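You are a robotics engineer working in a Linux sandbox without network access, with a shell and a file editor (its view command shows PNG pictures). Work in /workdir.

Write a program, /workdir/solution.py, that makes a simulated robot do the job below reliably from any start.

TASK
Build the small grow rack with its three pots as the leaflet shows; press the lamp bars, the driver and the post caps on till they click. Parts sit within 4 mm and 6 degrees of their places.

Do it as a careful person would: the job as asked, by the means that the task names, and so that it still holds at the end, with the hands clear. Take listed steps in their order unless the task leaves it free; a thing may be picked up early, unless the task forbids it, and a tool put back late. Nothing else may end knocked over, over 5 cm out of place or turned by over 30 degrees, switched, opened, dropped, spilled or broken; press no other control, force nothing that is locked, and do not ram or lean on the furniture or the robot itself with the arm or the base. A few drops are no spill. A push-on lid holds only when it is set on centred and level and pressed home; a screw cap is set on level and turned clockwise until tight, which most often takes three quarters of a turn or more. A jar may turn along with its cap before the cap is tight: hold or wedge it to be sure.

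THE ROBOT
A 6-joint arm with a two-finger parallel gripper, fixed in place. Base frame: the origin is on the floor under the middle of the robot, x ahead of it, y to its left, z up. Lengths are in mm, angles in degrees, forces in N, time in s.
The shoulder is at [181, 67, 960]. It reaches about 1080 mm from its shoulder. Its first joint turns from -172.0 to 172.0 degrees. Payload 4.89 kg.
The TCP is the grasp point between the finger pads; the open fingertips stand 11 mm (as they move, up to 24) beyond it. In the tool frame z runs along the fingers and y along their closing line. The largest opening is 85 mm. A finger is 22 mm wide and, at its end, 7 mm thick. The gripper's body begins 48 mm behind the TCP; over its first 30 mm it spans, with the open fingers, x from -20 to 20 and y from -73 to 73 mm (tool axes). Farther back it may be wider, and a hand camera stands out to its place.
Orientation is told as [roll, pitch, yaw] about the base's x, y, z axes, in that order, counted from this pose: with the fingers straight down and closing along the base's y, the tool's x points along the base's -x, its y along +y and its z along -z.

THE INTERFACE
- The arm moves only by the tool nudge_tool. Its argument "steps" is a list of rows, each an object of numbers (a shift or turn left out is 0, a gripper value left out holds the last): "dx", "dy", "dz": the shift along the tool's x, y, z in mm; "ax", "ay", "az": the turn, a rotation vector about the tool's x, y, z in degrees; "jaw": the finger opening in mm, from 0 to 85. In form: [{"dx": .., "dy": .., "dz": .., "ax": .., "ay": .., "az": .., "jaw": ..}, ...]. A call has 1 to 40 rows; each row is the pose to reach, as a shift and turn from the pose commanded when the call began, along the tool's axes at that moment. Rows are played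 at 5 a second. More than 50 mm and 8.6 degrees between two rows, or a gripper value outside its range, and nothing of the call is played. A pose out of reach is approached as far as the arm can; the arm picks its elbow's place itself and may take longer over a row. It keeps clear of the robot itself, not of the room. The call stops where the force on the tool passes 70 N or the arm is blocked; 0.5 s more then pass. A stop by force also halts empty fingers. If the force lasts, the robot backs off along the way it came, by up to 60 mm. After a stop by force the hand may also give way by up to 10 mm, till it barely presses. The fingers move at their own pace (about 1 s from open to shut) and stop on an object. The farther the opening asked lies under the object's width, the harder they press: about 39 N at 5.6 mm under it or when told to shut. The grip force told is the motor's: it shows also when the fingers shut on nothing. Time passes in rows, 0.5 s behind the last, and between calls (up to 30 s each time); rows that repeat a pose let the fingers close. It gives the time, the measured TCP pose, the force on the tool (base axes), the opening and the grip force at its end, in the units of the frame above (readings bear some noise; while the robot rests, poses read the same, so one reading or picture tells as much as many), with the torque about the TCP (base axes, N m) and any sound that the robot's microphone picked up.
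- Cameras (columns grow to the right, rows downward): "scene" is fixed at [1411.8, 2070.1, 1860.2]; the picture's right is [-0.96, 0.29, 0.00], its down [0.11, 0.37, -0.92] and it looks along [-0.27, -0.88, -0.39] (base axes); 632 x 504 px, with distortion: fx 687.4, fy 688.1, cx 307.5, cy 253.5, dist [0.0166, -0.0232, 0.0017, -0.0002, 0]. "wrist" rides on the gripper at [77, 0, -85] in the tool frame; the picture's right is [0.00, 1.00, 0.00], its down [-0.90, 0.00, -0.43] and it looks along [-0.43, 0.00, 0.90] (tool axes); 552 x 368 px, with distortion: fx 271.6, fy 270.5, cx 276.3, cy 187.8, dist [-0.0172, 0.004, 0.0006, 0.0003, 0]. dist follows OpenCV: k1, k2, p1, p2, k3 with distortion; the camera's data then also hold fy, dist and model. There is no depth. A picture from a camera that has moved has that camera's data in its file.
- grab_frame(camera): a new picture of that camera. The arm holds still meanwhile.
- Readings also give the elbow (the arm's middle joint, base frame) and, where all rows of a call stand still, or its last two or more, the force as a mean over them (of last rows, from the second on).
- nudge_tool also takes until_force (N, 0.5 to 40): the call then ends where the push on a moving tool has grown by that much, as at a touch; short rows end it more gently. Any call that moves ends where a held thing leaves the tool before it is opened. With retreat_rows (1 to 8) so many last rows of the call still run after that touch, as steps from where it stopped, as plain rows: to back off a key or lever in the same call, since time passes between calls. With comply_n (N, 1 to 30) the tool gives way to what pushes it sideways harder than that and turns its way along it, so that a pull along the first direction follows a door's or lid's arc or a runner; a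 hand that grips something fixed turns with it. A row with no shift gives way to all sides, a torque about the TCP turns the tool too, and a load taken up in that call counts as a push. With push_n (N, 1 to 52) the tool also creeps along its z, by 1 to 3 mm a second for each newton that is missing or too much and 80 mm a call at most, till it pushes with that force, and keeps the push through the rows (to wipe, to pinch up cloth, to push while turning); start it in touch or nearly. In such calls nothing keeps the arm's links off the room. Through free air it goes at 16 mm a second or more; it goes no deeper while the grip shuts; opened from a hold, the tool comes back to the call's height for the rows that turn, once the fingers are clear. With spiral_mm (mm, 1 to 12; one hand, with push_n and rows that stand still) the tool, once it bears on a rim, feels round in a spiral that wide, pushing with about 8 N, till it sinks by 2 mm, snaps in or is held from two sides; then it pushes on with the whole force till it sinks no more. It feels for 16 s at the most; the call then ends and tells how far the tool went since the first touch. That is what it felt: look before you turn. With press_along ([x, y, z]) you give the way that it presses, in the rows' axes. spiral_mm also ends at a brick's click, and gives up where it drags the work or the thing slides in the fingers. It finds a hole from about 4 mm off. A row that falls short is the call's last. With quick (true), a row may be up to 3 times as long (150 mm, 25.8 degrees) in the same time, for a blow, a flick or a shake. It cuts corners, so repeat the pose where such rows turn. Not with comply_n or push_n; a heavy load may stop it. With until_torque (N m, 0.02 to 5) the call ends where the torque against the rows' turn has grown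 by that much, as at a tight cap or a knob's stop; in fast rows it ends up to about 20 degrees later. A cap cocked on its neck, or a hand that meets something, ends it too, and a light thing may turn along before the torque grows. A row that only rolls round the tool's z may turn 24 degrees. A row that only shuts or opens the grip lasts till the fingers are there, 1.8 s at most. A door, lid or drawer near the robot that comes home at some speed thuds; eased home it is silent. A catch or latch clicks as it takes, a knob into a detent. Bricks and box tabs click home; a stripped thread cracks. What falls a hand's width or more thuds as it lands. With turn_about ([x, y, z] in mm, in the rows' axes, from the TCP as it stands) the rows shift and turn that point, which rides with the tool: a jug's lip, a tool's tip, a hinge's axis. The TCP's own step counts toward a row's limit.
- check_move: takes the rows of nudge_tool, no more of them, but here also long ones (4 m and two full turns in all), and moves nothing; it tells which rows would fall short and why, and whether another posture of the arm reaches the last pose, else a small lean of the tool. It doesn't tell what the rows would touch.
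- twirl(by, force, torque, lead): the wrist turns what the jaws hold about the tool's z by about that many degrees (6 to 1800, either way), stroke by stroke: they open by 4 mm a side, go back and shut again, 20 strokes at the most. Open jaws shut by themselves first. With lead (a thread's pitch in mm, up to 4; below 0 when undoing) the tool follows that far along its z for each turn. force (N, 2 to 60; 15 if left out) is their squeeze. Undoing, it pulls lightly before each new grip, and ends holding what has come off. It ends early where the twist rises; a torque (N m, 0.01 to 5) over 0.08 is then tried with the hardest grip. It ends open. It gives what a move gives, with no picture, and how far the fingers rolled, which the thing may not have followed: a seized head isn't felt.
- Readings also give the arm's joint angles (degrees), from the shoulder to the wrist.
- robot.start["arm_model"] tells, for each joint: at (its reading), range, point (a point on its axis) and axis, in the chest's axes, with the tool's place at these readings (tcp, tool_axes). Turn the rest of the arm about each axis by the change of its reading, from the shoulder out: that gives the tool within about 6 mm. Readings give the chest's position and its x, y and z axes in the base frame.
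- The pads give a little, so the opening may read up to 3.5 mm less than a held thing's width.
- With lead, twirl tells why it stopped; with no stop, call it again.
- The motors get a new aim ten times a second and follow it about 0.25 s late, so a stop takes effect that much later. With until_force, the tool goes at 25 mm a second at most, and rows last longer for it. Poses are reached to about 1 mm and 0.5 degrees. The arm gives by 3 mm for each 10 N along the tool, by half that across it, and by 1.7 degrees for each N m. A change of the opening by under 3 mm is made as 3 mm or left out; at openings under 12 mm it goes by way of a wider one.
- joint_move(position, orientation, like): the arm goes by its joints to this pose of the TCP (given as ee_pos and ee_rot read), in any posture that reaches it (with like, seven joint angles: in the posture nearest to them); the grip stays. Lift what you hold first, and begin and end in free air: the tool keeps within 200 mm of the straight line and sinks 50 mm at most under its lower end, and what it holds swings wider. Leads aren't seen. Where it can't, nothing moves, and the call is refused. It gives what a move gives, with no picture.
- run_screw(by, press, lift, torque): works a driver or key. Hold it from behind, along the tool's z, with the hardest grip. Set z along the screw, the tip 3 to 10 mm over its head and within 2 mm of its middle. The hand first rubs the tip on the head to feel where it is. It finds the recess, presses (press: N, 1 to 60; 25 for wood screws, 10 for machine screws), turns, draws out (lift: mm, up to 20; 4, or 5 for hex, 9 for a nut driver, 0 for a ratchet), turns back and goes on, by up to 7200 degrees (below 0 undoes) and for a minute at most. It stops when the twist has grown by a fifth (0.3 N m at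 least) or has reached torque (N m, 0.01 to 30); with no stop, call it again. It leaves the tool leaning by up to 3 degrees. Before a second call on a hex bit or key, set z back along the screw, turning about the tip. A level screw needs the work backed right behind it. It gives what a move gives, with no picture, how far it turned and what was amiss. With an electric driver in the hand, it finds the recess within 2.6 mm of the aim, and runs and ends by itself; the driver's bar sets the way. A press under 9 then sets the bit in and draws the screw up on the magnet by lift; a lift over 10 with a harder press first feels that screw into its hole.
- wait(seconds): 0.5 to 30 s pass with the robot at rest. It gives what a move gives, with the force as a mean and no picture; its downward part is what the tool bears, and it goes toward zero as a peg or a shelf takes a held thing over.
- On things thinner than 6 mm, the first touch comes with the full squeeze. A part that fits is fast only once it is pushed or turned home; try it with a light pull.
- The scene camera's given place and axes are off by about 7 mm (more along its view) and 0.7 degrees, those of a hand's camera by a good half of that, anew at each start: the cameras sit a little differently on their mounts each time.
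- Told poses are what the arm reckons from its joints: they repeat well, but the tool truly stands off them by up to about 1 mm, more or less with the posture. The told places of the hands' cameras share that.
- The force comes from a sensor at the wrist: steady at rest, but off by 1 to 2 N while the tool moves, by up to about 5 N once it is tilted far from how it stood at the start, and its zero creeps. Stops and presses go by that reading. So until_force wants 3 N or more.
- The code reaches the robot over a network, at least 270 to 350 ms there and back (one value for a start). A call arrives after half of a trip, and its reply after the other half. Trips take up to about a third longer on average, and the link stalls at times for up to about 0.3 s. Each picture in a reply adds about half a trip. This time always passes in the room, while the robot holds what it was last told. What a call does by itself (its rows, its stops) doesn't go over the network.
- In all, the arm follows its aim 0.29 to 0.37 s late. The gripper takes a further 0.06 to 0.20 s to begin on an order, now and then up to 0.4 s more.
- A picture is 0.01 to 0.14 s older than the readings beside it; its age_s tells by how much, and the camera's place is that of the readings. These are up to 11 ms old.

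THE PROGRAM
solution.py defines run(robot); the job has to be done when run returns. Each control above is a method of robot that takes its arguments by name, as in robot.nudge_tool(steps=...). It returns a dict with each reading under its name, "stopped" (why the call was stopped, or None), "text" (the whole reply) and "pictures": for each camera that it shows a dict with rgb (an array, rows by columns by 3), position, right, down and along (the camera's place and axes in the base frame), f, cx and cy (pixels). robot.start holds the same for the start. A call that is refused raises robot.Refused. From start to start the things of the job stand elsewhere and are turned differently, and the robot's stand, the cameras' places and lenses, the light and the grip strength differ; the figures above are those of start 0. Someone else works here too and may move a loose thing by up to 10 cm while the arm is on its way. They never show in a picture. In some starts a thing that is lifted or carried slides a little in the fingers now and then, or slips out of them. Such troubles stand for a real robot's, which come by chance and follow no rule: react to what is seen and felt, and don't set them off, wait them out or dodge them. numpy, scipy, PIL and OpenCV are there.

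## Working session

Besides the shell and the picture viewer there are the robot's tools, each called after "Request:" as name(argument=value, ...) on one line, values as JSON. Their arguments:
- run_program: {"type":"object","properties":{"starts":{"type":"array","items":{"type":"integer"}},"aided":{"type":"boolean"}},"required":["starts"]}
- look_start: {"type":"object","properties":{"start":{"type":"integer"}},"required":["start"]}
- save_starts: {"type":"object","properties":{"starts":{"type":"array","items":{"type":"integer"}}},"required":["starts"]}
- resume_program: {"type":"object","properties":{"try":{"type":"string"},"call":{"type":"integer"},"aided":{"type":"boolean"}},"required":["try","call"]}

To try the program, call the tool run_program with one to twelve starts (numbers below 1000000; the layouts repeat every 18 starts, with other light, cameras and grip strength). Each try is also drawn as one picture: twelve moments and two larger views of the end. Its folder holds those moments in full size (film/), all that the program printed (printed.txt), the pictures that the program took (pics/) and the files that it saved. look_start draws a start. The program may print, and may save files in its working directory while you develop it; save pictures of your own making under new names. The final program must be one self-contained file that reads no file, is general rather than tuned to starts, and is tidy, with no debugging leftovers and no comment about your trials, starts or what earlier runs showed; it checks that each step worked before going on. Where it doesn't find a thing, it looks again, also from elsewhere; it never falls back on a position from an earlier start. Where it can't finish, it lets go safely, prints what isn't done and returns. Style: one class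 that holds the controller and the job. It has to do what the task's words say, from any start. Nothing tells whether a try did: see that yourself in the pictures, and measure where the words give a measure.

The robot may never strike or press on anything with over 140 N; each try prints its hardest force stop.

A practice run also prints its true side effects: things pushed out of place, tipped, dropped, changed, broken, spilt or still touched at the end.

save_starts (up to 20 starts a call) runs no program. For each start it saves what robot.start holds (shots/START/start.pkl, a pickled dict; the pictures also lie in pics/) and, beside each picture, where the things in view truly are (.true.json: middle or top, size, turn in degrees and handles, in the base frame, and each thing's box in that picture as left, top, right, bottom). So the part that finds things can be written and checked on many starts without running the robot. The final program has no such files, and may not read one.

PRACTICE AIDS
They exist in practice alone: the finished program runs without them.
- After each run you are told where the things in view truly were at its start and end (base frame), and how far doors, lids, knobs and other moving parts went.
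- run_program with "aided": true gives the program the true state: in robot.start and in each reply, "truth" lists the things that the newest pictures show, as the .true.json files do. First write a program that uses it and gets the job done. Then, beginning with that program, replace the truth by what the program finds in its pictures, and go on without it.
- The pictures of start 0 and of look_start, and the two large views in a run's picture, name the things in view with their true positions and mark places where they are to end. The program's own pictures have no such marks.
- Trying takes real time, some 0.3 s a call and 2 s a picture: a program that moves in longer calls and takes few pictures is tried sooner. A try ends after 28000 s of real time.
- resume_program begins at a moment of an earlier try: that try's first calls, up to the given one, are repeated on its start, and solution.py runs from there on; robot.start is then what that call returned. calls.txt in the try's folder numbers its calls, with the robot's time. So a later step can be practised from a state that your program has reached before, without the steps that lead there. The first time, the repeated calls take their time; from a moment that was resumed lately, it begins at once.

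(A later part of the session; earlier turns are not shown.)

View /workdir/tmp/a.png

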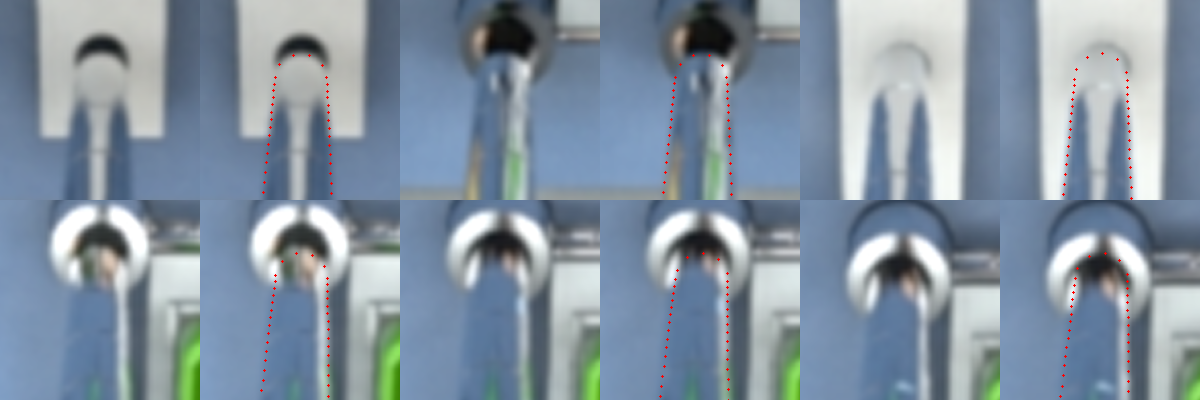

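```bash
cd /workdir && ls -la . src dev && wc -l src/*.py && cat src/a_head.py
```

```text
.:
total 112
drwxr-xr-x 10 agent agent  4096 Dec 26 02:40 .
drwxr-xr-x 22 root  root   4096 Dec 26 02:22 ..
drwxr-xr-x  2 agent agent  4096 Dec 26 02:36 data
drwxr-xr-x  2 agent agent  4096 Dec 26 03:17 dev
drwxr-xr-x  2 agent agent  4096 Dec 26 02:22 pics
drwxr-xr-x 30 agent agent  4096 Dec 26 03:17 runs
drwxr-xr-x 20 agent agent  4096 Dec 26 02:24 shots
-rw-r--r--  1 agent agent 66933 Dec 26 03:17 solution.py
drwxr-xr-x  2 agent agent  4096 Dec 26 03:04 src
drwxr-xr-x  3 agent agent  4096 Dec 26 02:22 start0
drwxr-xr-x  2 agent agent  4096 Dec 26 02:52 tmp

dev:
total 76
drwxr-xr-x  2 agent agent 4096 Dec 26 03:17 .
drwxr-xr-x 10 agent agent 4096 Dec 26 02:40 ..
-rw-r--r--  1 agent agent 2204 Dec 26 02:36 ba.py
-rw-r--r--  1 agent agent 2213 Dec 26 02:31 base.py
-rwxr-xr-x  1 agent agent  234 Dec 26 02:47 build.sh
-rw-r--r--  1 agent agent 1427 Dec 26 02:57 det.py
-rw-r--r--  1 agent agent  270 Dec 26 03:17 ed.py
-rw-r--r--  1 agent agent  803 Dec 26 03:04 fits.py
-rw-r--r--  1 agent agent 2292 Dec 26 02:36 geo.py
-rw-r--r--  1 agent agent   31 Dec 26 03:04 job.py
-rw-r--r--  1 agent agent  776 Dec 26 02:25 lay.py
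-rwxr-xr-x  1 agent agent  161 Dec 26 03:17 lg.sh
-rw-r--r--  1 agent agent 1278 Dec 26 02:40 m1.py
-rw-r--r--  1 agent agent 1861 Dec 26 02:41 m2.py
-rw-r--r--  1 agent agent 2608 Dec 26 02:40 meas.py
-rw-r--r--  1 agent agent 4195 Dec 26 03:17 off.py
-rw-r--r--  1 agent agent  642 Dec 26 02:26 show.py
-rw-r--r--  1 agent agent 2496 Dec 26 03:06 tail.py

src:
total 88
drwxr-xr-x  2 agent agent  4096 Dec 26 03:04 .
drwxr-xr-x 10 agent agent  4096 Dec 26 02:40 ..
-rw-r--r--  1 agent agent 14628 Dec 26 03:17 a_head.py
-rw-r--r--  1 agent agent 12374 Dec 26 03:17 b_motion.py
-rw-r--r--  1 agent agent 10383 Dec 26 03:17 c_vision.py
-rw-r--r--  1 agent agent  6947 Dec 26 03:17 d_setup.py
-rw-r--r--  1 agent agent  9378 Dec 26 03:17 e_find.py
-rw-r--r--  1 agent agent  7923 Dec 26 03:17 f_handle.py
-rw-r--r--  1 agent agent  2725 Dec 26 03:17 g_job.py
-rw-r--r--  1 agent agent    48 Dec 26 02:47 z_run.py
  317 src/a_head.py
  232 src/b_motion.py
  183 src/c_vision.py
  119 src/d_setup.py
  156 src/e_find.py
  148 src/f_handle.py
   58 src/g_job.py
    3 src/z_run.py
 1216 total
"""Builds the small grow rack: tray, pots, posts, collars, lamp frame, lamp bars, driver and caps.

Poses are 4 x 4 matrices in mm. A part's frame has its origin under its middle, x along its length
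and z up. The rack's frame lies on the mat under the base shelf, x to the right as the robot sees it
and y away from the robot.
"""
from types import SimpleNamespace

import cv2
import numpy as np
from scipy.fft import fft2, ifft2
from scipy.ndimage import gaussian_filter, maximum_filter
from scipy.spatial.transform import Rotation

X, Y, Z = np.eye(3)


def shift(x=0.0, y=0.0, z=0.0):
    pose = np.eye(4)
    pose[:3, 3] = x, y, z
    return pose


def turn(axis, degrees=1.0):
    pose = np.eye(4)
    pose[:3, :3] = Rotation.from_rotvec(np.asarray(axis, float) * degrees, degrees=True).as_matrix()
    return pose


def inverse(pose):
    return np.linalg.inv(pose)


def apply(pose, points):
    return np.asarray(points, float) @ pose[:3, :3].T + pose[:3, 3]


def carry(pose, balls):
    """Moves rows of position and radius."""
    return np.c_[apply(pose, balls[:, :3]), balls[:, 3]]


def rotation_vector(pose):
    return Rotation.from_matrix(pose[:3, :3]).as_rotvec(degrees=True)


def heading(vector):
    return np.degrees(np.arctan2(vector[1], vector[0]))


def angle(a, b):
    return np.degrees(np.arctan2(np.linalg.norm(np.cross(a, b)), np.dot(a, b)))


def ramp(value, low, high):
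    return np.clip((value - low) / (high - low), 0, 1)


def box(x0, x1, y0, y1, z0, z1):
    return np.array([(x, y, z) for x in (x0, x1) for y in (y0, y1) for z in (z0, z1)], float)


def rounded(half_x, half_y, radius, z):
    """Points round a level rectangle with rounded corners, anticlockwise."""
    a = np.radians(np.arange(7.5, 360, 15))
    c, s = np.cos(a), np.sin(a)
    return np.c_[radius * c + np.sign(c) * (half_x - radius), radius * s + np.sign(s) * (half_y - radius),
                 np.full(len(a), float(z))]


def lathe(*profile):
    """Points on a round body, from (radius, height) pairs."""
    return np.vstack([rounded(r, r, r, z) for r, z in profile])


def edge(start, end, count, sign=0):
    """Samples of a straight edge as rows of point, direction and sign (1: its left side is the brighter)."""
    start, end = np.array(start, float), np.array(end, float)
    along = (np.arange(count)[:, None] + 0.5) / count
    direction = (end - start) / np.linalg.norm(end - start)
    return np.c_[start + along * (end - start), np.tile([*direction, sign], (count, 1))]


def circle(x, y, z, radius, sign=0, count=12):
    a = np.linspace(0, 2 * np.pi, count, endpoint=False)
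    c, s, one = np.cos(a), np.sin(a), np.ones(count)
    return np.c_[x + radius * c, y + radius * s, z * one, -s, c, 0 * one, sign * one]


def tip_length(opening):
    """How far the fingertips stand beyond the TCP."""
    return 11 + 0.93 * (np.sqrt(57.15 ** 2 - (opening / 2 - 4.9) ** 2) - 43)


def finger_solids(opening):
    """Convex pieces of both fingers in the tool's frame."""
    tip, half = tip_length(opening), opening / 2
    pieces = [box(-11, 11, half, half + 7.5, tip - 38, tip),
              np.vstack([box(-11, 11, half + 7, half + 8, tip - 38, tip - 16),
                         box(-14, 14, half + 2, half + 31, tip - 56, tip - 44)]),
              np.vstack([box(-20, 20, half + 1, half + 15, tip - 50, tip - 40), box(-20, 20, 5, 20, -85, -70)]),
              np.vstack([box(-14, 14, half + 18, half + 31, tip - 56, tip - 44), box(-14, 14, 30, 66, -90, -62)])]
    return pieces + [piece * [1, -1, 1] for piece in pieces]


def block(x0, x1, y0, y1, z0, z1, radius=0.0, pose=np.eye(4)):
    """An obstacle: a box with rounded upright edges, as (pose of its middle, half sizes, radius)."""
    low, high = np.minimum([x0, y0, z0], [x1, y1, z1]), np.maximum([x0, y0, z0], [x1, y1, z1])
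    return pose @ shift(*(low + high) / 2), (high - low) / 2, radius


def disc(radius, z0, z1, x=0.0, y=0.0):
    return block(x - radius, x + radius, y - radius, y + radius, z0, z1, radius)


def skin(blocks):
    """Points all over some blocks, as rows of position and radius."""
    points = []
    for pose, half, radius in blocks:
        grid = np.meshgrid(*(np.linspace(-h, h, int(2 * h / 12) + 2) for h in half))
        grid = np.stack(grid, -1).reshape(-1, 3)
        grid = grid[(abs(grid) > half - 0.01).any(1)]
        corner = np.maximum(abs(grid[:, :2]) - half[:2] + radius, 0)
        beyond = 1 - radius / np.maximum(np.linalg.norm(corner, axis=1, keepdims=True), radius + 1e-6)
        grid[:, :2] -= np.sign(grid[:, :2]) * corner * beyond
        points.append(apply(pose, grid))
    return np.pad(np.vstack(points), ((0, 0), (0, 1)))


def hand_balls(opening):
    """The fingers, the gripper and its camera as rows of position and radius in the tool's frame."""
    tip, half = tip_length(opening), opening / 2
    side = [(x, half + y, tip - z, 0) for x in (-11, -5.5, 0, 5.5, 11) for y in (0, 7.5) for z in (0, 7, 14, 22)]
    side += [(x, half + y, tip - z, 8) for x in (-6, 6) for y, z in ((7, 33), (14, 42), (23, 51), (8, 50))]
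    side += [(0, 22, -70, 20), (0, 46, -72, 20), (0, half / 2 + 32, tip - 68, 16), (80, 12, -98, 22)]
    middle = [(0, 0, -70, 20), (0, 0, -112, 42), (0, 0, -150, 46), (0, 0, -195, 46), (50, 0, -118, 22)]
    return np.vstack([side, np.array(side) * [1, -1, 1, 1], middle])


def oblong(half_x, half_y, z):
    """Samples of the edges of a level rectangle, anticlockwise."""
    corners = np.array([(half_x, -half_y, z), (half_x, half_y, z), (-half_x, half_y, z), (-half_x, -half_y, z)])
    return np.vstack([edge(a, b, int(np.linalg.norm(b - a) / 4)) for a, b in zip(corners, np.roll(corners, -1, 0))])


def grips(width, low, tilts=(0, -8, 8, -16, 16, -24, 24), place=np.eye(4), cost=0.0):
    """Ways to take a part across y, at some tilts about y, with the pads down to the height low."""
    return [SimpleNamespace(width=width, cost=cost + abs(tilt) / 15,
                            pose=place @ shift(z=low + 11 * abs(np.sin(np.radians(tilt)))) @ turn(Y, tilt) @ DOWN
                            @ shift(z=-tip_length(width))) for tilt in tilts]


def attitudes(tilts, span=1, step=1):
    """For each angle that a part may be tipped over by, its orientations as it faces any way."""
    return [[turn(Z, yaw) @ turn(X, tilt) for yaw in range(0, span, step)] for tilt in tilts]


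def make_shape(colour, solids, blocks, height, edges=(), turns=2, area=None, sure=0.5, **more):
    """What the program knows of a kind of part.

    solids and edges are what the camera sees, blocks what the hand must avoid. It looks the same in so many
    turns about z. A small part is sought by the area of its colour in mm2 and in its attitudes, a long one
    by its plan. sure is the share of its edges that must be seen.
    """
    points = skin(blocks)
    length = max(points[:, 0].max() - 15, 0)
    return SimpleNamespace(
        colour=colour, solids=solids, blocks=blocks, skin=points, hull=points[:, :3], height=height,
        middle=np.array([0, 0, height / 2]), core=np.linspace((-length, 0, height / 2), (length, 0, height / 2), 9),
        edges=np.vstack(edges) if edges else (), turns=[turn(Z, 360 * k / turns) for k in range(turns)],
        area=area, sure=sure, **more)


def tray_shape():
    walls = [block(-112.5, 112.5, s * 40, s * 42.5, 0, 20) for s in (-1, 1)]
    walls += [block(s * 110, s * 112.5, -42.5, 42.5, 0, 20) for s in (-1, 1)]
    return make_shape("lime", [np.vstack([rounded(110.6, 40.3, 5, 0), rounded(112.5, 42.5, 5, 20)])],
                      walls + [block(-111, 111, -41, 41, 0, 4)], 20, plan=oblong(113, 43, 14), sure=0.45,
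                      grips=grips(2.5, 6, place=shift(y=-41)) + grips(2.5, 6, place=shift(y=41)))


def pot_shape(colour):
    return make_shape(colour, [np.vstack([rounded(21, 21, 4, 0), rounded(26, 26, 4, 42)])],
                      [block(-22, 22, -22, 22, 0, 20, 4), block(-26, 26, -26, 26, 20, 66, 4)], 42, turns=4,
                      area=(150, 9000), attitudes=attitudes([0], 90, 10), sure=0.2, grips=grips(52, 25))


def post_shape():
    return make_shape(None, [lathe((6, 0), (6, 175)), lathe((9, 134), (9, 137))], [disc(6, 0, 175), disc(9, 134, 137)],
                      175, [circle(0, 0, 175, 5.5)], turns=24, sure=0.3, grips=grips(12, 143))


def collar_shape():
    return make_shape("black", [lathe((13.5, 0), (13.5, 3.5)), lathe((11.5, 3.5), (9.2, 20.7))],
                      [disc(13.5, 0, 3.5), disc(10.8, 3.5, 21)], 21, turns=24, area=(250, 1500),
                      attitudes=attitudes([0, 180]) + attitudes([101.7], 360, 30), grips=grips(22, 5.5))


def frame_shape():
    solids, edges = [], []
    blocks = [block(-96, 96, -18.5, 18.5, 16, 19)]
    for s in (-1, 1):
        solids.append(box(30.8, 33.3, -18.3, 18.3, 19, 25) * [s, 1, 1])
        edges.append(edge((s * 114, -18, 19), (s * 114, 18, 19), 6))
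        blocks += [block(s * 96, s * 114, -60, 60, 16, 25), block(s * 15, s * 33, -18.5, 18.5, 19, 25),
                   block(-135, 135, s * 60.3, s * 63.7, 2, 18), block(s * 133.3, s * 136.7, -62, 62, 2, 18)]
        for k in (-1, 1):
            solids += [wall * [s, k, 1] for wall in (
                box(15.2, 33.3, 15.8, 18.3, 19, 25), box(110.7, 113.2, 22.7, 49.3, 19, 25),
                box(97.2, 113.2, 46.8, 49.3, 19, 25), box(97.2, 113.2, 22.7, 25.2, 19, 25))]
            edges += [edge((s * 36, k * 18.5, 19), (s * 92, k * 18.5, 19), 12),
                      edge((s * 96, k * 22, 19), (s * 96, k * 56, 19), 6),
                      edge((s * 98, k * 60, 19), (s * 112, k * 60, 19), 3),
                      circle(s * 135, k * 62, 19, 13.8), circle(s * 135, k * 62, 19, 10.1)]
            blocks.append(disc(15, 0, 19, s * 135, k * 62))
    rails = [edge((-115, y, 19), (115, y, 19), 12) for y in (-62, 62)]
    return make_shape("black", solids, blocks, 25, edges, plan=np.vstack(edges + rails), sure=0.4,
                      grips=grips(37, 5))


def bar_shape():
    return make_shape("white", [np.vstack([rounded(110, 9.9, 1.5, 0), rounded(110, 9.9, 1.5, 16)])],
                      [block(-110, 110, -10, 10, 0, 16)], 16, plan=oblong(110, 10.5, 16), grips=grips(20, 7.5))


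def driver_shape():
    body = np.vstack([rounded(29.7, 15, 2, 0), rounded(29.7, 15, 2, 27), rounded(28.7, 14, 2, 28)])
    return make_shape("yellow", [body], [block(-30, 30, -15, 15, 0, 28)], 28, area=(700, 6000),
                      attitudes=attitudes([0], 180, 10), grips=grips(30, 9))


def cap_shape():
    return make_shape("green", [lathe((9.8, 0), (9.8, 15.8), (8.3, 17.3))], [disc(10, 0, 17)], 17, turns=24,
                      area=(120, 1100), attitudes=attitudes([0]) + attitudes([90], 180, 20), grips=grips(19.6, 4))


def base_shape():
    corners = np.array([(122.4, -59, 24), (122.4, 59, 24), (-122.4, 59, 24), (-122.4, -59, 24)])
    edges = [edge(0.9 * a + 0.1 * b, 0.1 * a + 0.9 * b, 20, 1) for a, b in zip(corners, np.roll(corners, -1, 0))]
    blocks = [block(-137, 137, -64, 64, 0, 24)]
    for x, y in SOCKETS:
        edges += [circle(x, y, 32.3, 11.8), circle(x, y, 30.2, 6.4, -1)]
        blocks.append(disc(12.5, 0, 32.5, x, y))
    return make_shape("white", [], blocks, 24, edges)


DOWN = turn(Y, 180)
SOCKETS = ((135, 62), (135, -62), (-135, 62), (-135, -62))
HOLDER = ((-215, -130), (-215, -65), (-215, 0), (-215, 65))
MAT = (-437, 445, -223, 107)
BENCH = (-760, 720, -262, 440)
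PLAN = (-760, 720, -310, 330)
BENCH_LEVEL = -8
HOVER = 60
PROBES = ((0, 0), (0, 0), (1.5, 0), (-1.5, 0), (0, 1.5), (0, -1.5))
USUAL_MAT_HEIGHT = 748
MAT_COLOUR = np.array([95, 122, 160])

# Soft limits (none, full, full, none) of hue, saturation and value, once the mat has MAT_COLOUR.
COLOURS = {
    "lime": ((88, 93, 108, 116), (0.55, 0.75, 2, 3), (30, 50, 999, 1000)),
    "green": ((108, 116, 148, 165), (0.25, 0.38, 0.8, 0.9), (25, 45, 999, 1000)),
    "yellow": ((36, 41, 59, 66), (0.4, 0.58, 2, 3), (60, 90, 999, 1000)),
    "orange": ((-15, -3, 34, 40), (0.15, 0.35, 2, 3), (45, 70, 999, 1000)),
    "purple": ((255, 268, 296, 310), (0.3, 0.42, 2, 3), (25, 40, 999, 1000)),
    "blue": ((216, 220, 240, 250), (0.55, 0.68, 2, 3), (25, 40, 999, 1000)),
    "black": (None, (-2, -1, 0.55, 0.75), (-2, -1, 55, 135)),
    "white": (None, (-2, -1, 0.12, 0.25), (135, 215, 999, 1000)),
    "mat": ((195, 205, 222, 232), (0.15, 0.25, 0.55, 0.65), (45, 70, 999, 1000)),
    "grey": (None, (-2, -1, 0.15, 0.25), (60, 90, 999, 1000)),
}

SHAPES = {"base": base_shape(), "tray": tray_shape(), "kale pot": pot_shape("orange"),
          "shiso pot": pot_shape("purple"), "radish pot": pot_shape("blue"), "post": post_shape(),
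          "collar": collar_shape(), "frame": frame_shape(), "bar": bar_shape(), "driver": driver_shape(),
          "cap": cap_shape()}
PARTS = {"frame": 1, "tray": 1, "kale pot": 1, "shiso pot": 1, "radish pot": 1, "bar": 2, "driver": 1, "collar": 4,
         "cap": 4, "post": 4}

# Where to look (x, y, heading of the look) for parts that the first survey has missed.
FURTHER_LOOKS = (((330, -80, 170), (130, 110, 160), (-130, 110, 160), (-330, -80, 10)),
                 ((-170, 90, 20), (0, -200, 0), (170, 90, 20), (520, -60, 20), (-520, -60, 160)))

# What stands fast round the rack: bench, mat, post holder, the two rests of the lamp bars, wall shelf.
STATION = ([block(*BENCH, -50, BENCH_LEVEL), block(*MAT, -20, 0), block(-230, -200, -152, 87, 0, 25)]
           + [block(x - 3.5, x + 3.5, -201, -117, 0, 7) for x in (-58, 58)]
           + [block(-900, 900, 30, 500, 610, 700)])
# Where parts may stand as long as they haven't been seen.
UNCHARTED = [block(*BENCH[:2], BENCH[2], -80, 0, 75), block(170, 720, -80, 130, 0, 75), block(-760, -170, -80, 130, 0, 75),
             block(-230, -200, -145, 80, 0, 185)]


class RackBuilder:
    """The controller and the job."""

    Failed = type("Failed", (Exception,), {})

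    def __init__(self, robot):
        self.robot = robot
        self.reading = robot.start
        self.world = np.eye(4)
        self.commanded = self.tool
        self.jaw = 85.0
        self.sounds = []
        self.doubt = 1.0
        self.parts = []
        self.base = self.add_part("base", np.eye(4), built_in=True)
        self.uncharted = UNCHARTED
        self.background = [block(*BENCH[:2], 130, 440, 0, 250)]
        self.held = None
        self.gain = np.ones(3)
        self.mount_error = np.eye(4)
        self.finger_margin = 25
        picture = robot.start["pictures"]["wrist"]
        self.mount = inverse(self.tool) @ self.camera_pose(picture)
        self.links = self.measure_arm(robot.start["arm_model"], robot.start["chest position"])
```

```bash
cd /workdir && cat src/b_motion.py src/c_vision.py
```

```text
    # ---------------------------------------------------------------- the arm

    @property
    def tool(self):
        """The measured pose of the TCP."""
        pose = shift(*self.reading["ee_pos"])
        pose[:3, :3] = Rotation.from_euler("xyz", self.reading["ee_rot"], degrees=True).as_matrix()
        return self.world @ pose @ DOWN

    @property
    def aim(self):
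        """The commanded pose of the TCP, from which rows count."""
        return self.world @ self.commanded

    @property
    def force(self):
        return self.world[:3, :3] @ self.reading["wrist_force"]

    @staticmethod
    def measure_arm(model, chest):
        """The arm's axis and link lengths."""
        point, axis = np.array(model["point"]), np.array(model["axis"])
        flat = point - np.outer(point @ axis[1], axis[1])
        wrist = point[6] + axis[6] * ((point[5] - point[6]) @ axis[6])
        side = (wrist - point[0]) @ axis[1]
        return SimpleNamespace(
            foot=point[0] + chest, upper=np.linalg.norm(flat[3] - flat[1]), fore=np.linalg.norm(flat[4] - flat[3]),
            side=side, link=abs((wrist - point[4]) @ axis[5]), hand=np.linalg.norm(wrist - model["tcp"]))

    def posture(self, pose):
        """The arm's links for a pose of the TCP, as rows of position and radius; None if it is out of reach."""
        arm, pose = self.links, inverse(self.world) @ pose
        wrist = pose[:3, 3] - arm.hand * pose[:3, 2] - arm.foot
        spread = np.hypot(*wrist[:2])
        if spread < 230 or pose[2, 2] > -0.35:
            return None
        pan = np.arctan2(wrist[1], wrist[0]) - np.arcsin(arm.side / spread)
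        out, across = np.array([np.cos(pan), np.sin(pan), 0]), np.array([-np.sin(pan), np.cos(pan), 0])
        link = np.cross(pose[:3, 2], across)
        link /= np.linalg.norm(link)
        corner = wrist - arm.link * link
        end = corner - arm.side * across
        span = np.linalg.norm(end)
        roll = np.degrees(np.arctan2(-link @ pose[:3, 1], -link @ pose[:3, 0]))
        if not 200 < span < arm.upper + arm.fore - 10 or abs(roll) > 169:
            return None
        lift = (np.arctan2(end[2], end @ out)
                + np.arccos((span ** 2 + arm.upper ** 2 - arm.fore ** 2) / (2 * span * arm.upper)))
        elbow = arm.upper * (np.cos(lift) * out + np.sin(lift) * Z)
        joints = [wrist, (wrist + corner) / 2, corner, (corner + end) / 2, *np.linspace(end, elbow, 7)]
        return np.c_[apply(self.world, np.array(joints) + arm.foot), np.full(len(joints), 58.0)]

    def lean_and_twist(self, pose):
        """An orientation as a lean from straight down and a twist, counted the way that the wrist can go."""
        axis = np.cross(-Z, pose[:3, 2])
        lean = axis / (np.linalg.norm(axis) + 1e-9) * angle(-Z, pose[:3, 2])
        twist = heading((turn(-lean) @ pose @ DOWN)[:3, 0])
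        wrist = pose[:3, 3] - self.links.hand * pose[:3, 2] - apply(self.world, self.links.foot)
        middle = heading(wrist) - np.degrees(np.arcsin(min(1.0, self.links.side / np.hypot(*wrist[:2]))))
        return np.array([*lean, middle + (twist - middle + 180) % 360 - 180])

    def between(self, start, end, step, degrees=7.5):
        """Poses along a straight move, without its start."""
        a, b = self.lean_and_twist(start), self.lean_and_twist(end)
        turning = np.linalg.norm(b[:3] - a[:3]) + abs(b[3] - a[3])
        count = int(max(np.linalg.norm(end[:3, 3] - start[:3, 3]) / step, turning / degrees)) + 1
        poses = []
        for k in np.arange(1, count + 1) / count:
            mixed = a + k * (b - a)
            poses.append(shift(*(start + k * (end - start))[:3, 3]) @ turn(mixed[:3]) @ turn(Z, mixed[3]) @ DOWN)
        return poses

    def play(self, poses, **options):
        """Sends poses as rows. Tells whether all of them were played."""
        while poses:
            origin = self.aim
            steps = [inverse(origin) @ pose for pose in poses[:40]]
            rows = [dict(zip(("dx", "dy", "dz", "ax", "ay", "az", "jaw"),
                             map(float, (*step[:3, 3], *rotation_vector(step), self.jaw)))) for step in steps]
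            self.note(self.robot.nudge_tool(steps=rows, **options))
            self.commanded = inverse(self.world) @ poses[len(rows) - 1]
            if self.reading["stopped"]:
                on_line = "row's line" in self.reading["stopped"]
                self.commanded = inverse(self.world) @ (self.nearest_on([origin, *poses[:40]], self.tool)
                                                        if on_line else self.tool)
                self.doubt = 3.0
                return False
            poses = poses[40:]
        return True

    @staticmethod
    def nearest_on(path, pose):
        """The pose on a path that lies nearest to a pose."""
        poses = np.concatenate([np.linspace(a, b, 21) for a, b in zip(path, path[1:])])
        best = poses[np.argmin(np.linalg.norm((poses - pose)[:, :3] * [50, 50, 50, 1], axis=(1, 2)))].copy()
        best[:3, :3] = Rotation.from_matrix(best[:3, :3]).as_matrix()
        return best

    def note(self, reading):
        self.reading = reading
        self.sounds += [line for line in reading["text"].lower().splitlines() if "sound" in line]

    def move(self, *stops, step=45.0):
        """Goes through free air by straight lines, pausing at each corner."""
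        poses, start = [], self.aim
        for stop in stops:
            poses += self.between(start, stop, step) + [stop]
            start = stop
        if not self.play(poses):
            raise self.Failed(f"the arm stopped: {self.reading['stopped']}")
        if np.linalg.norm(self.tool[:3, 3] - self.aim[:3, 3]) > 8:
            self.commanded, self.doubt = inverse(self.world) @ self.tool, 10.0
            raise self.Failed("the arm fell short of a pose")
        self.track_aim()

    def track_aim(self):
        """The commanded pose isn't told, so its estimate is drawn toward where the free tool comes to rest."""
        share, error = self.doubt / (self.doubt + 1), inverse(self.aim) @ self.tool
        self.commanded = self.commanded @ shift(*error[:3, 3] * share) @ turn(rotation_vector(error), share)
        self.doubt = share + 0.05

    def feel(self, way, limit, step=2.0):
        """Shifts the tool slowly until it is pushed back with limit N. Tells whether it met something."""
        start = self.aim
        if self.play(self.between(start, shift(*way) @ start, step), until_force=limit):
            return False
        if "as much as was asked" not in self.reading["stopped"]:
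            raise self.Failed(f"the arm stopped: {self.reading['stopped']}")
        return True

    def set_jaw(self, opening):
        self.jaw = float(np.clip(opening, 0, 85))
        self.play([self.aim] * 2)

    # ---------------------------------------------------------------- keeping clear

    def obstacles(self, without=(), extra=None):
        """The blocks of the station, of the parts and (unless extra is given) of uncharted space, stacked."""
        blocks = STATION + self.background + (self.uncharted if extra is None else extra)
        for part in self.parts:
            if part is not self.held and not any(part is other for other in without):
                blocks += [(part.pose @ pose, half, radius) for pose, half, radius in part.shape.blocks]
        return [np.array(column) for column in zip(*blocks)]

    @staticmethod
    def gaps(balls, obstacles):
        """How far each ball (a row of position and radius) is from the obstacles, up to 30 mm."""
        poses, halves, radii = obstacles
        middle = balls[:, :3].mean(0)
        size = (np.linalg.norm(balls[:, :3] - middle, axis=1) + balls[:, 3]).max()
        gaps = abs(np.einsum("mi,mij->mj", middle - poses[:, :3, 3], poses[:, :3, :3])) - halves
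        near = np.linalg.norm(np.maximum(gaps, 0), axis=1) < size + 30
        if not near.any():
            return np.full(len(balls), 30.0)
        poses, halves, radii = poses[near], halves[near], radii[near, None]
        q = abs((balls[:, :3] - poses[:, None, :3, 3]) @ poses[:, :3, :3]) - halves[:, None]
        x, y, z = q[..., 0] + radii, q[..., 1] + radii, q[..., 2]
        flat = np.hypot(np.maximum(x, 0), np.maximum(y, 0)) + np.minimum(np.maximum(x, y), 0) - radii
        gaps = np.hypot(np.maximum(flat, 0), np.maximum(z, 0)) + np.minimum(np.maximum(flat, z), 0)
        return np.minimum(30.0, gaps.min(0) - balls[:, 3])

    def clearance(self, balls, obstacles):
        return self.gaps(balls, obstacles).min()

    @staticmethod
    def hidden(points, eye, obstacles):
        """For each point, whether an obstacle stands between it and the eye."""
        poses, halves, radii = obstacles
        halves = (halves - np.c_[radii, radii, 0 * radii] * 0.12)[:, None]
        starts = (points - poses[:, None, :3, 3]) @ poses[:, :3, :3]
        ways = (eye - points) @ poses[:, :3, :3] + 1e-9
        a, b = (-halves - starts) / ways, (halves - starts) / ways
        skip = 3 / np.linalg.norm(eye - points, axis=1)
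        return (np.maximum(np.minimum(a, b).max(2), skip) < np.minimum(np.maximum(a, b).min(2), 1)).any(0)

    def room(self, pose, balls, obstacles):
        """The clearance of the arm and of balls that ride with the tool; far below 0 if out of reach."""
        arm = self.posture(pose)
        if arm is None:
            return -999.0
        return min(self.clearance(carry(pose, balls), obstacles),
                   self.clearance(arm, obstacles))

    def travel(self, goal):
        """Goes to a pose over or round whatever is in the way, with what the hand holds."""
        start, obstacles = self.aim, self.obstacles()
        balls = hand_balls(self.reading["width"])
        if self.held:
            balls = np.vstack([balls, carry(self.held.grip, self.held.shape.skin)])
        tallest = max([0] + [part.shape.hull[:, 2].max() for part in self.parts
                             if not (part.built_in or part is self.held or part.name == "post")])
        lowest = tallest + 10 + max(np.max(balls[:, 3] - balls[:, :3] @ end[2, :3]) for end in (start, goal))
        lower_end = min(start[2, 3], goal[2, 3])
        routes = [[goal]] if lower_end > lowest or np.linalg.norm((goal - start)[:2, 3]) < 30 else []
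        for height in np.arange(max(lowest, lower_end), 400, 25):
            ups = [shift(z=max(0.0, height - end[2, 3])) @ end for end in (start, goal)]
            routes.append([*ups, goal])
            for y in (-130, -220):
                fronts = [shift(y=min(0.0, y - up[1, 3])) @ up for up in ups]
                routes += [[ups[0], *fronts, ups[1], goal], [ups[0], fronts[0], ups[1], goal],
                           [ups[0], fronts[1], ups[1], goal]]
                for back in (-70, 70):
                    asides = [shift(x=back) @ pose for pose in (fronts[1], ups[1])]
                    routes.append([ups[0], fronts[0], *asides, ups[1], goal])

        def length(route):
            points = np.array([pose[:3, 3] for pose in (start, *route)])
            return np.linalg.norm(np.diff(points, axis=0), axis=1).sum() + 20 * len(route)

        ends = [(end[:3, 3], self.room(end, balls, obstacles)) for end in (start, goal)]

        def lack(route, bearable):
            """By how much a route comes too near to things; near its ends it may be as near as they are."""
            worst = 0.0
            for a, b in zip((start, *route), route):
                for pose in self.between(a, b, 15, 6):
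                    wanted = min(20.0, *(room - 1 + 0.15 * np.linalg.norm(pose[:3, 3] - at) for at, room in ends))
                    worst = max(worst, 1 - self.room(pose, balls, obstacles) / wanted if wanted > 1 else
                                wanted - self.room(pose, balls, obstacles))
                    if worst >= bearable:
                        return worst
            return worst

        best, least = None, 0.5
        for route in sorted(routes, key=length) if ends[1][1] > 0 else ():
            if least > 0 and (worst := lack(route, least)) < least:
                best, least = route, worst
        if best is None:
            raise self.Failed("no free way for the arm")
        stops = [b for a, b in zip((start, *best), best) if not np.allclose(a, b, atol=0.01)]
        self.move(*stops, step=30 if self.held else 45)

    # ---------------------------------------------------------------- pictures

    @staticmethod
    def camera_pose(picture):
        pose = shift(*picture["position"])
        pose[:3, :3] = Rotation.from_matrix(np.c_[picture["right"], picture["down"], picture["along"]]).as_matrix()
        return pose

    def snap(self):
        return self.make_view(self.robot.grab_frame(camera="wrist")["pictures"]["wrist"], self.reading["width"])

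    def make_view(self, picture, opening):
        """An undistorted wrist picture with its camera and a mask of what the fingers leave free."""
        lens = np.array([[picture["f"], 0, picture["cx"]], [0, picture.get("fy", picture["f"]), picture["cy"]],
                         [0, 0, 1]])
        size = picture["rgb"].shape[1::-1]
        maps = cv2.initUndistortRectifyMap(lens, np.array(picture.get("dist", [0] * 5), float), None, lens, size,
                                           cv2.CV_32FC1)
        rgb = cv2.remap(picture["rgb"].astype(np.float32), *maps, cv2.INTER_CUBIC, borderMode=cv2.BORDER_REPLICATE)
        view = SimpleNamespace(raw=cv2.GaussianBlur(rgb, (0, 0), 0.6), lens=lens, size=size,
                               told=self.camera_pose(picture), opening=opening)
        self.develop(view)
        return view

    def develop(self, view):
        """Applies the present white balance and camera calibration to a view."""
        view.pose = self.world @ view.told @ self.mount_error
        view.tool = self.world @ view.told @ inverse(self.mount)
        view.rgb = np.maximum(view.raw * self.gain, 0).astype(np.float32)
        view.hsv = cv2.cvtColor(view.rgb, cv2.COLOR_RGB2HSV)
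        view.hsv[..., 0] = (view.hsv[..., 0] + 20) % 360 - 20
        view.colours = {}
        fingers = self.paint(view, view.tool, finger_solids(view.opening))
        view.free = 1 - cv2.dilate(fingers, np.ones((self.finger_margin,) * 2, np.uint8)).astype(np.float32)

    @staticmethod
    def project(view, points, camera=None):
        local = apply(inverse(view.pose if camera is None else camera), points)
        return (local[..., :2] / np.maximum(local[..., 2:], 5.0)) * view.lens[[0, 1], [0, 1]] + view.lens[:2, 2]

    @staticmethod
    def drop(view, pixels, z):
        """Where the rays of these pixels meet the level plane at height z."""
        flat = (np.asarray(pixels, float) - view.lens[:2, 2]) / view.lens[[0, 1], [0, 1]]
        rays = np.concatenate([flat, np.ones_like(flat[..., :1])], -1) @ view.pose[:3, :3].T
        return view.pose[:3, 3] + rays * (z - view.pose[2, 3]) / np.minimum(rays[..., 2:], -1e-3)

    @staticmethod
    def sample(image, pixels):
        pixels = np.asarray(pixels, np.float32)
        return cv2.remap(image, pixels[..., 0], pixels[..., 1], cv2.INTER_LINEAR)

    def paint(self, view, pose, solids):
        """The silhouette of convex solids."""
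        mask = np.zeros(view.size[::-1], np.uint8)
        for solid in solids:
            pixels = np.clip(self.project(view, apply(pose, solid)), -4000, 4000)
            cv2.fillConvexPoly(mask, cv2.convexHull(np.round(pixels * 8).astype(np.int32)), 1, shift=3)
        return mask

    @staticmethod
    def colour(view, name):
        """How well each pixel fits a colour, from 0 to 1."""
        if name not in view.colours:
            fit = np.ones(view.size[::-1], np.float32)
            for channel, limits in zip(cv2.split(view.hsv), COLOURS[name]):
                if limits:
                    fit *= ramp(channel, *limits[:2]) * ramp(channel, *limits[:1:-1])
            view.colours[name] = fit
        return view.colours[name]

    # ---------------------------------------------------------------- fitting shapes to pictures

    def outline(self, view, pose, shape):
        """Points on a shape's edges in its own frame, their normals in the picture, and their signs.

        The sign 2 marks the silhouette of the shape's colour; its normals point outwards.
        """
        pixels = [self.project(view, apply(pose, solid)).astype(np.float32) for solid in shape.solids]
        hulls = [cv2.convexHull(p, returnPoints=False)[:, 0] for p in pixels]
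        rows = []
        for i, (solid, p, a) in enumerate(zip(shape.solids, pixels, hulls)):
            b = np.roll(a, -1)
            sides = p[b] - p[a]
            lengths = np.linalg.norm(sides, axis=1) + 1e-6
            ends = np.cumsum(lengths)
            count = int(np.clip(ends[-1] / 4, 6, 120))
            along = (np.arange(count) + 0.5) * ends[-1] / count
            k = np.searchsorted(ends, along)
            rest = ((ends[k] - along) / lengths[k])[:, None]
            points = solid[a[k]] * rest + solid[b[k]] * (1 - rest)
            normals = sides[k, ::-1] * [1, -1] / lengths[k, None]
            outside = self.project(view, apply(pose, points)) + normals
            keep = np.ones(count, bool)
            for j, other in enumerate(pixels):
                if j != i and (other.min(0) < p.max(0) + 2).all() and (other.max(0) > p.min(0) - 2).all():
                    keep &= [cv2.pointPolygonTest(other[hulls[j]], tuple(q), False) < 0 for q in outside]
            rows.append(np.c_[points, normals, np.full(count, 2 if shape.colour else 0)][keep])
        if len(shape.edges):
            points = shape.edges[:, :3]
            step = (self.project(view, apply(pose, points + shape.edges[:, 3:6]))
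                    - self.project(view, apply(pose, points)))
            normals = step[:, ::-1] * [-1, 1] / (np.linalg.norm(step, axis=1, keepdims=True) + 1e-6)
            rows.append(np.c_[points, normals, shape.edges[:, 6]])
        rows = np.vstack(rows)
        return rows[:, :3], rows[:, 3:5], rows[:, 5]

    def match_edges(self, view, pose, shape, reach, screens, lenient):
        """Seeks each visible edge point along its normal: points, normals, pixels found and weights."""
        points, normals, signs = self.outline(view, pose, shape)
        pixels = self.project(view, apply(pose, points))
        seen = self.sample(view.free, pixels[:, None] + normals[:, None] * [[-2], [2]]).min(1) > 0.9
        if screens:
            seen &= ~self.hidden(apply(pose, points), view.pose[:3, 3], screens)
        points, normals, signs, pixels = points[seen], normals[seen], signs[seen, None], pixels[seen]
        if not seen.any():
            return points, normals, pixels, np.zeros(0)
        steps = np.arange(-reach - 2, reach + 2.1, 0.5)
        lines = pixels[:, None] + normals[:, None] * steps[:, None]
        rgb = self.sample(view.rgb, lines)
        change = rgb[:, 3:-5] - rgb[:, 5:-3]
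        slope = np.linalg.norm(change, axis=2)
        fit = self.sample(self.colour(view, shape.colour or "black"), lines)
        kind = np.where(signs == 2, np.clip(fit[:, :-8] - fit[:, 8:], 0.45 * lenient, 1), signs * change.sum(2) >= 0)
        peak = np.pad((slope[:, 1:-1] >= slope[:, :-2]) & (slope[:, 1:-1] >= slope[:, 2:]), ((0, 0), (1, 1)))
        strength = kind * peak * ramp(slope, 3, 30) ** 0.5 * (self.sample(view.free, lines)[:, 4:-4] > 0.9)
        best = np.argmax(strength * slope ** 0.3 / (1 + (steps[4:-4] / reach) ** 2), 1).clip(1, slope.shape[1] - 2)
        rows = np.arange(len(best))
        before, at, after = (slope[rows, best + k] for k in (-1, 0, 1))
        offset = steps[4 + best] + np.clip(0.25 * (after - before) / (2 * at - before - after + 1e-6), -0.5, 0.5)
        return points, normals, pixels + normals * offset[:, None], strength[rows, best]

    def adjust(self, views, shape, model, spread, reaches, screens=None, lenient=False):
        """Fits the numbers of a model to the edges in the views; gives them and the share of edges met.

        model(numbers, view) gives the shape's pose and the camera's; spread is each number's prior deviation.
        screens are obstacles that may hide edges. If lenient, edges of the wrong colour count too.
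        """
        spread = np.array(spread, float)
        numbers = np.zeros(len(spread))

        def misses(values, found):
            out = []
            for view, (points, normals, pixels, _) in zip(views, found):
                pose, camera = model(values * spread, view)
                out.append(np.sum((self.project(view, apply(pose, points), camera) - pixels) * normals, 1))
            return np.concatenate(out)

        for reach in reaches:
            found = []
            for view in views:
                pose, camera = model(numbers * spread, view)
                found.append(self.match_edges(view, view.pose @ inverse(camera) @ pose, shape, reach, screens, lenient))
            strength = np.concatenate([[]] + [f[3] for f in found])
            if strength.sum() < 3:
                return numbers * spread, 0.0
            miss = misses(numbers, found)
            slopes = np.array([misses(numbers + step, found) - miss for step in np.eye(len(spread)) * 0.01]).T * 100
            change = np.zeros(len(spread))
            for scale in np.geomspace(reach, max(0.5, reach / 5), 6):
                weight = strength / (1 + ((miss + slopes @ change) / scale) ** 2) / max(1.0, scale)
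                change = -np.linalg.solve(slopes.T @ (slopes * weight[:, None]) + np.eye(len(spread)),
                                          slopes.T @ (weight * miss) + numbers)
            numbers += change
        met = ramp(strength, 0.1, 0.5) * ramp(abs(miss + slopes @ change), 2.0, 0.7)
        return numbers * spread, met.mean()

    def fit(self, views, shape, pose, spread, reaches=(6, 4, 3, 3), axes=None, lenient=False):
        """Refines a pose; spread is for the shifts along and the turns about the axes (the world's by default)."""
        pivot = np.eye(4) if axes is None else axes.copy()
        pivot[:3, 3] = apply(pose, shape.middle)
        rest = inverse(pivot) @ pose

        def moved(numbers):
            return pivot @ shift(*numbers[:3]) @ turn(numbers[3:]) @ rest

        itself = [part for part in self.parts if part.shape is shape
                  and np.linalg.norm(apply(part.pose, shape.middle) - pivot[:3, 3]) < 15]
        screens = None if axes is not None or shape is SHAPES["base"] and len(self.parts) == 1 else self.obstacles(itself, [])
        numbers, met = self.adjust(views, shape, lambda n, view: (moved(n), view.pose), spread, reaches, screens,
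                                   lenient)
        return moved(numbers), met
```

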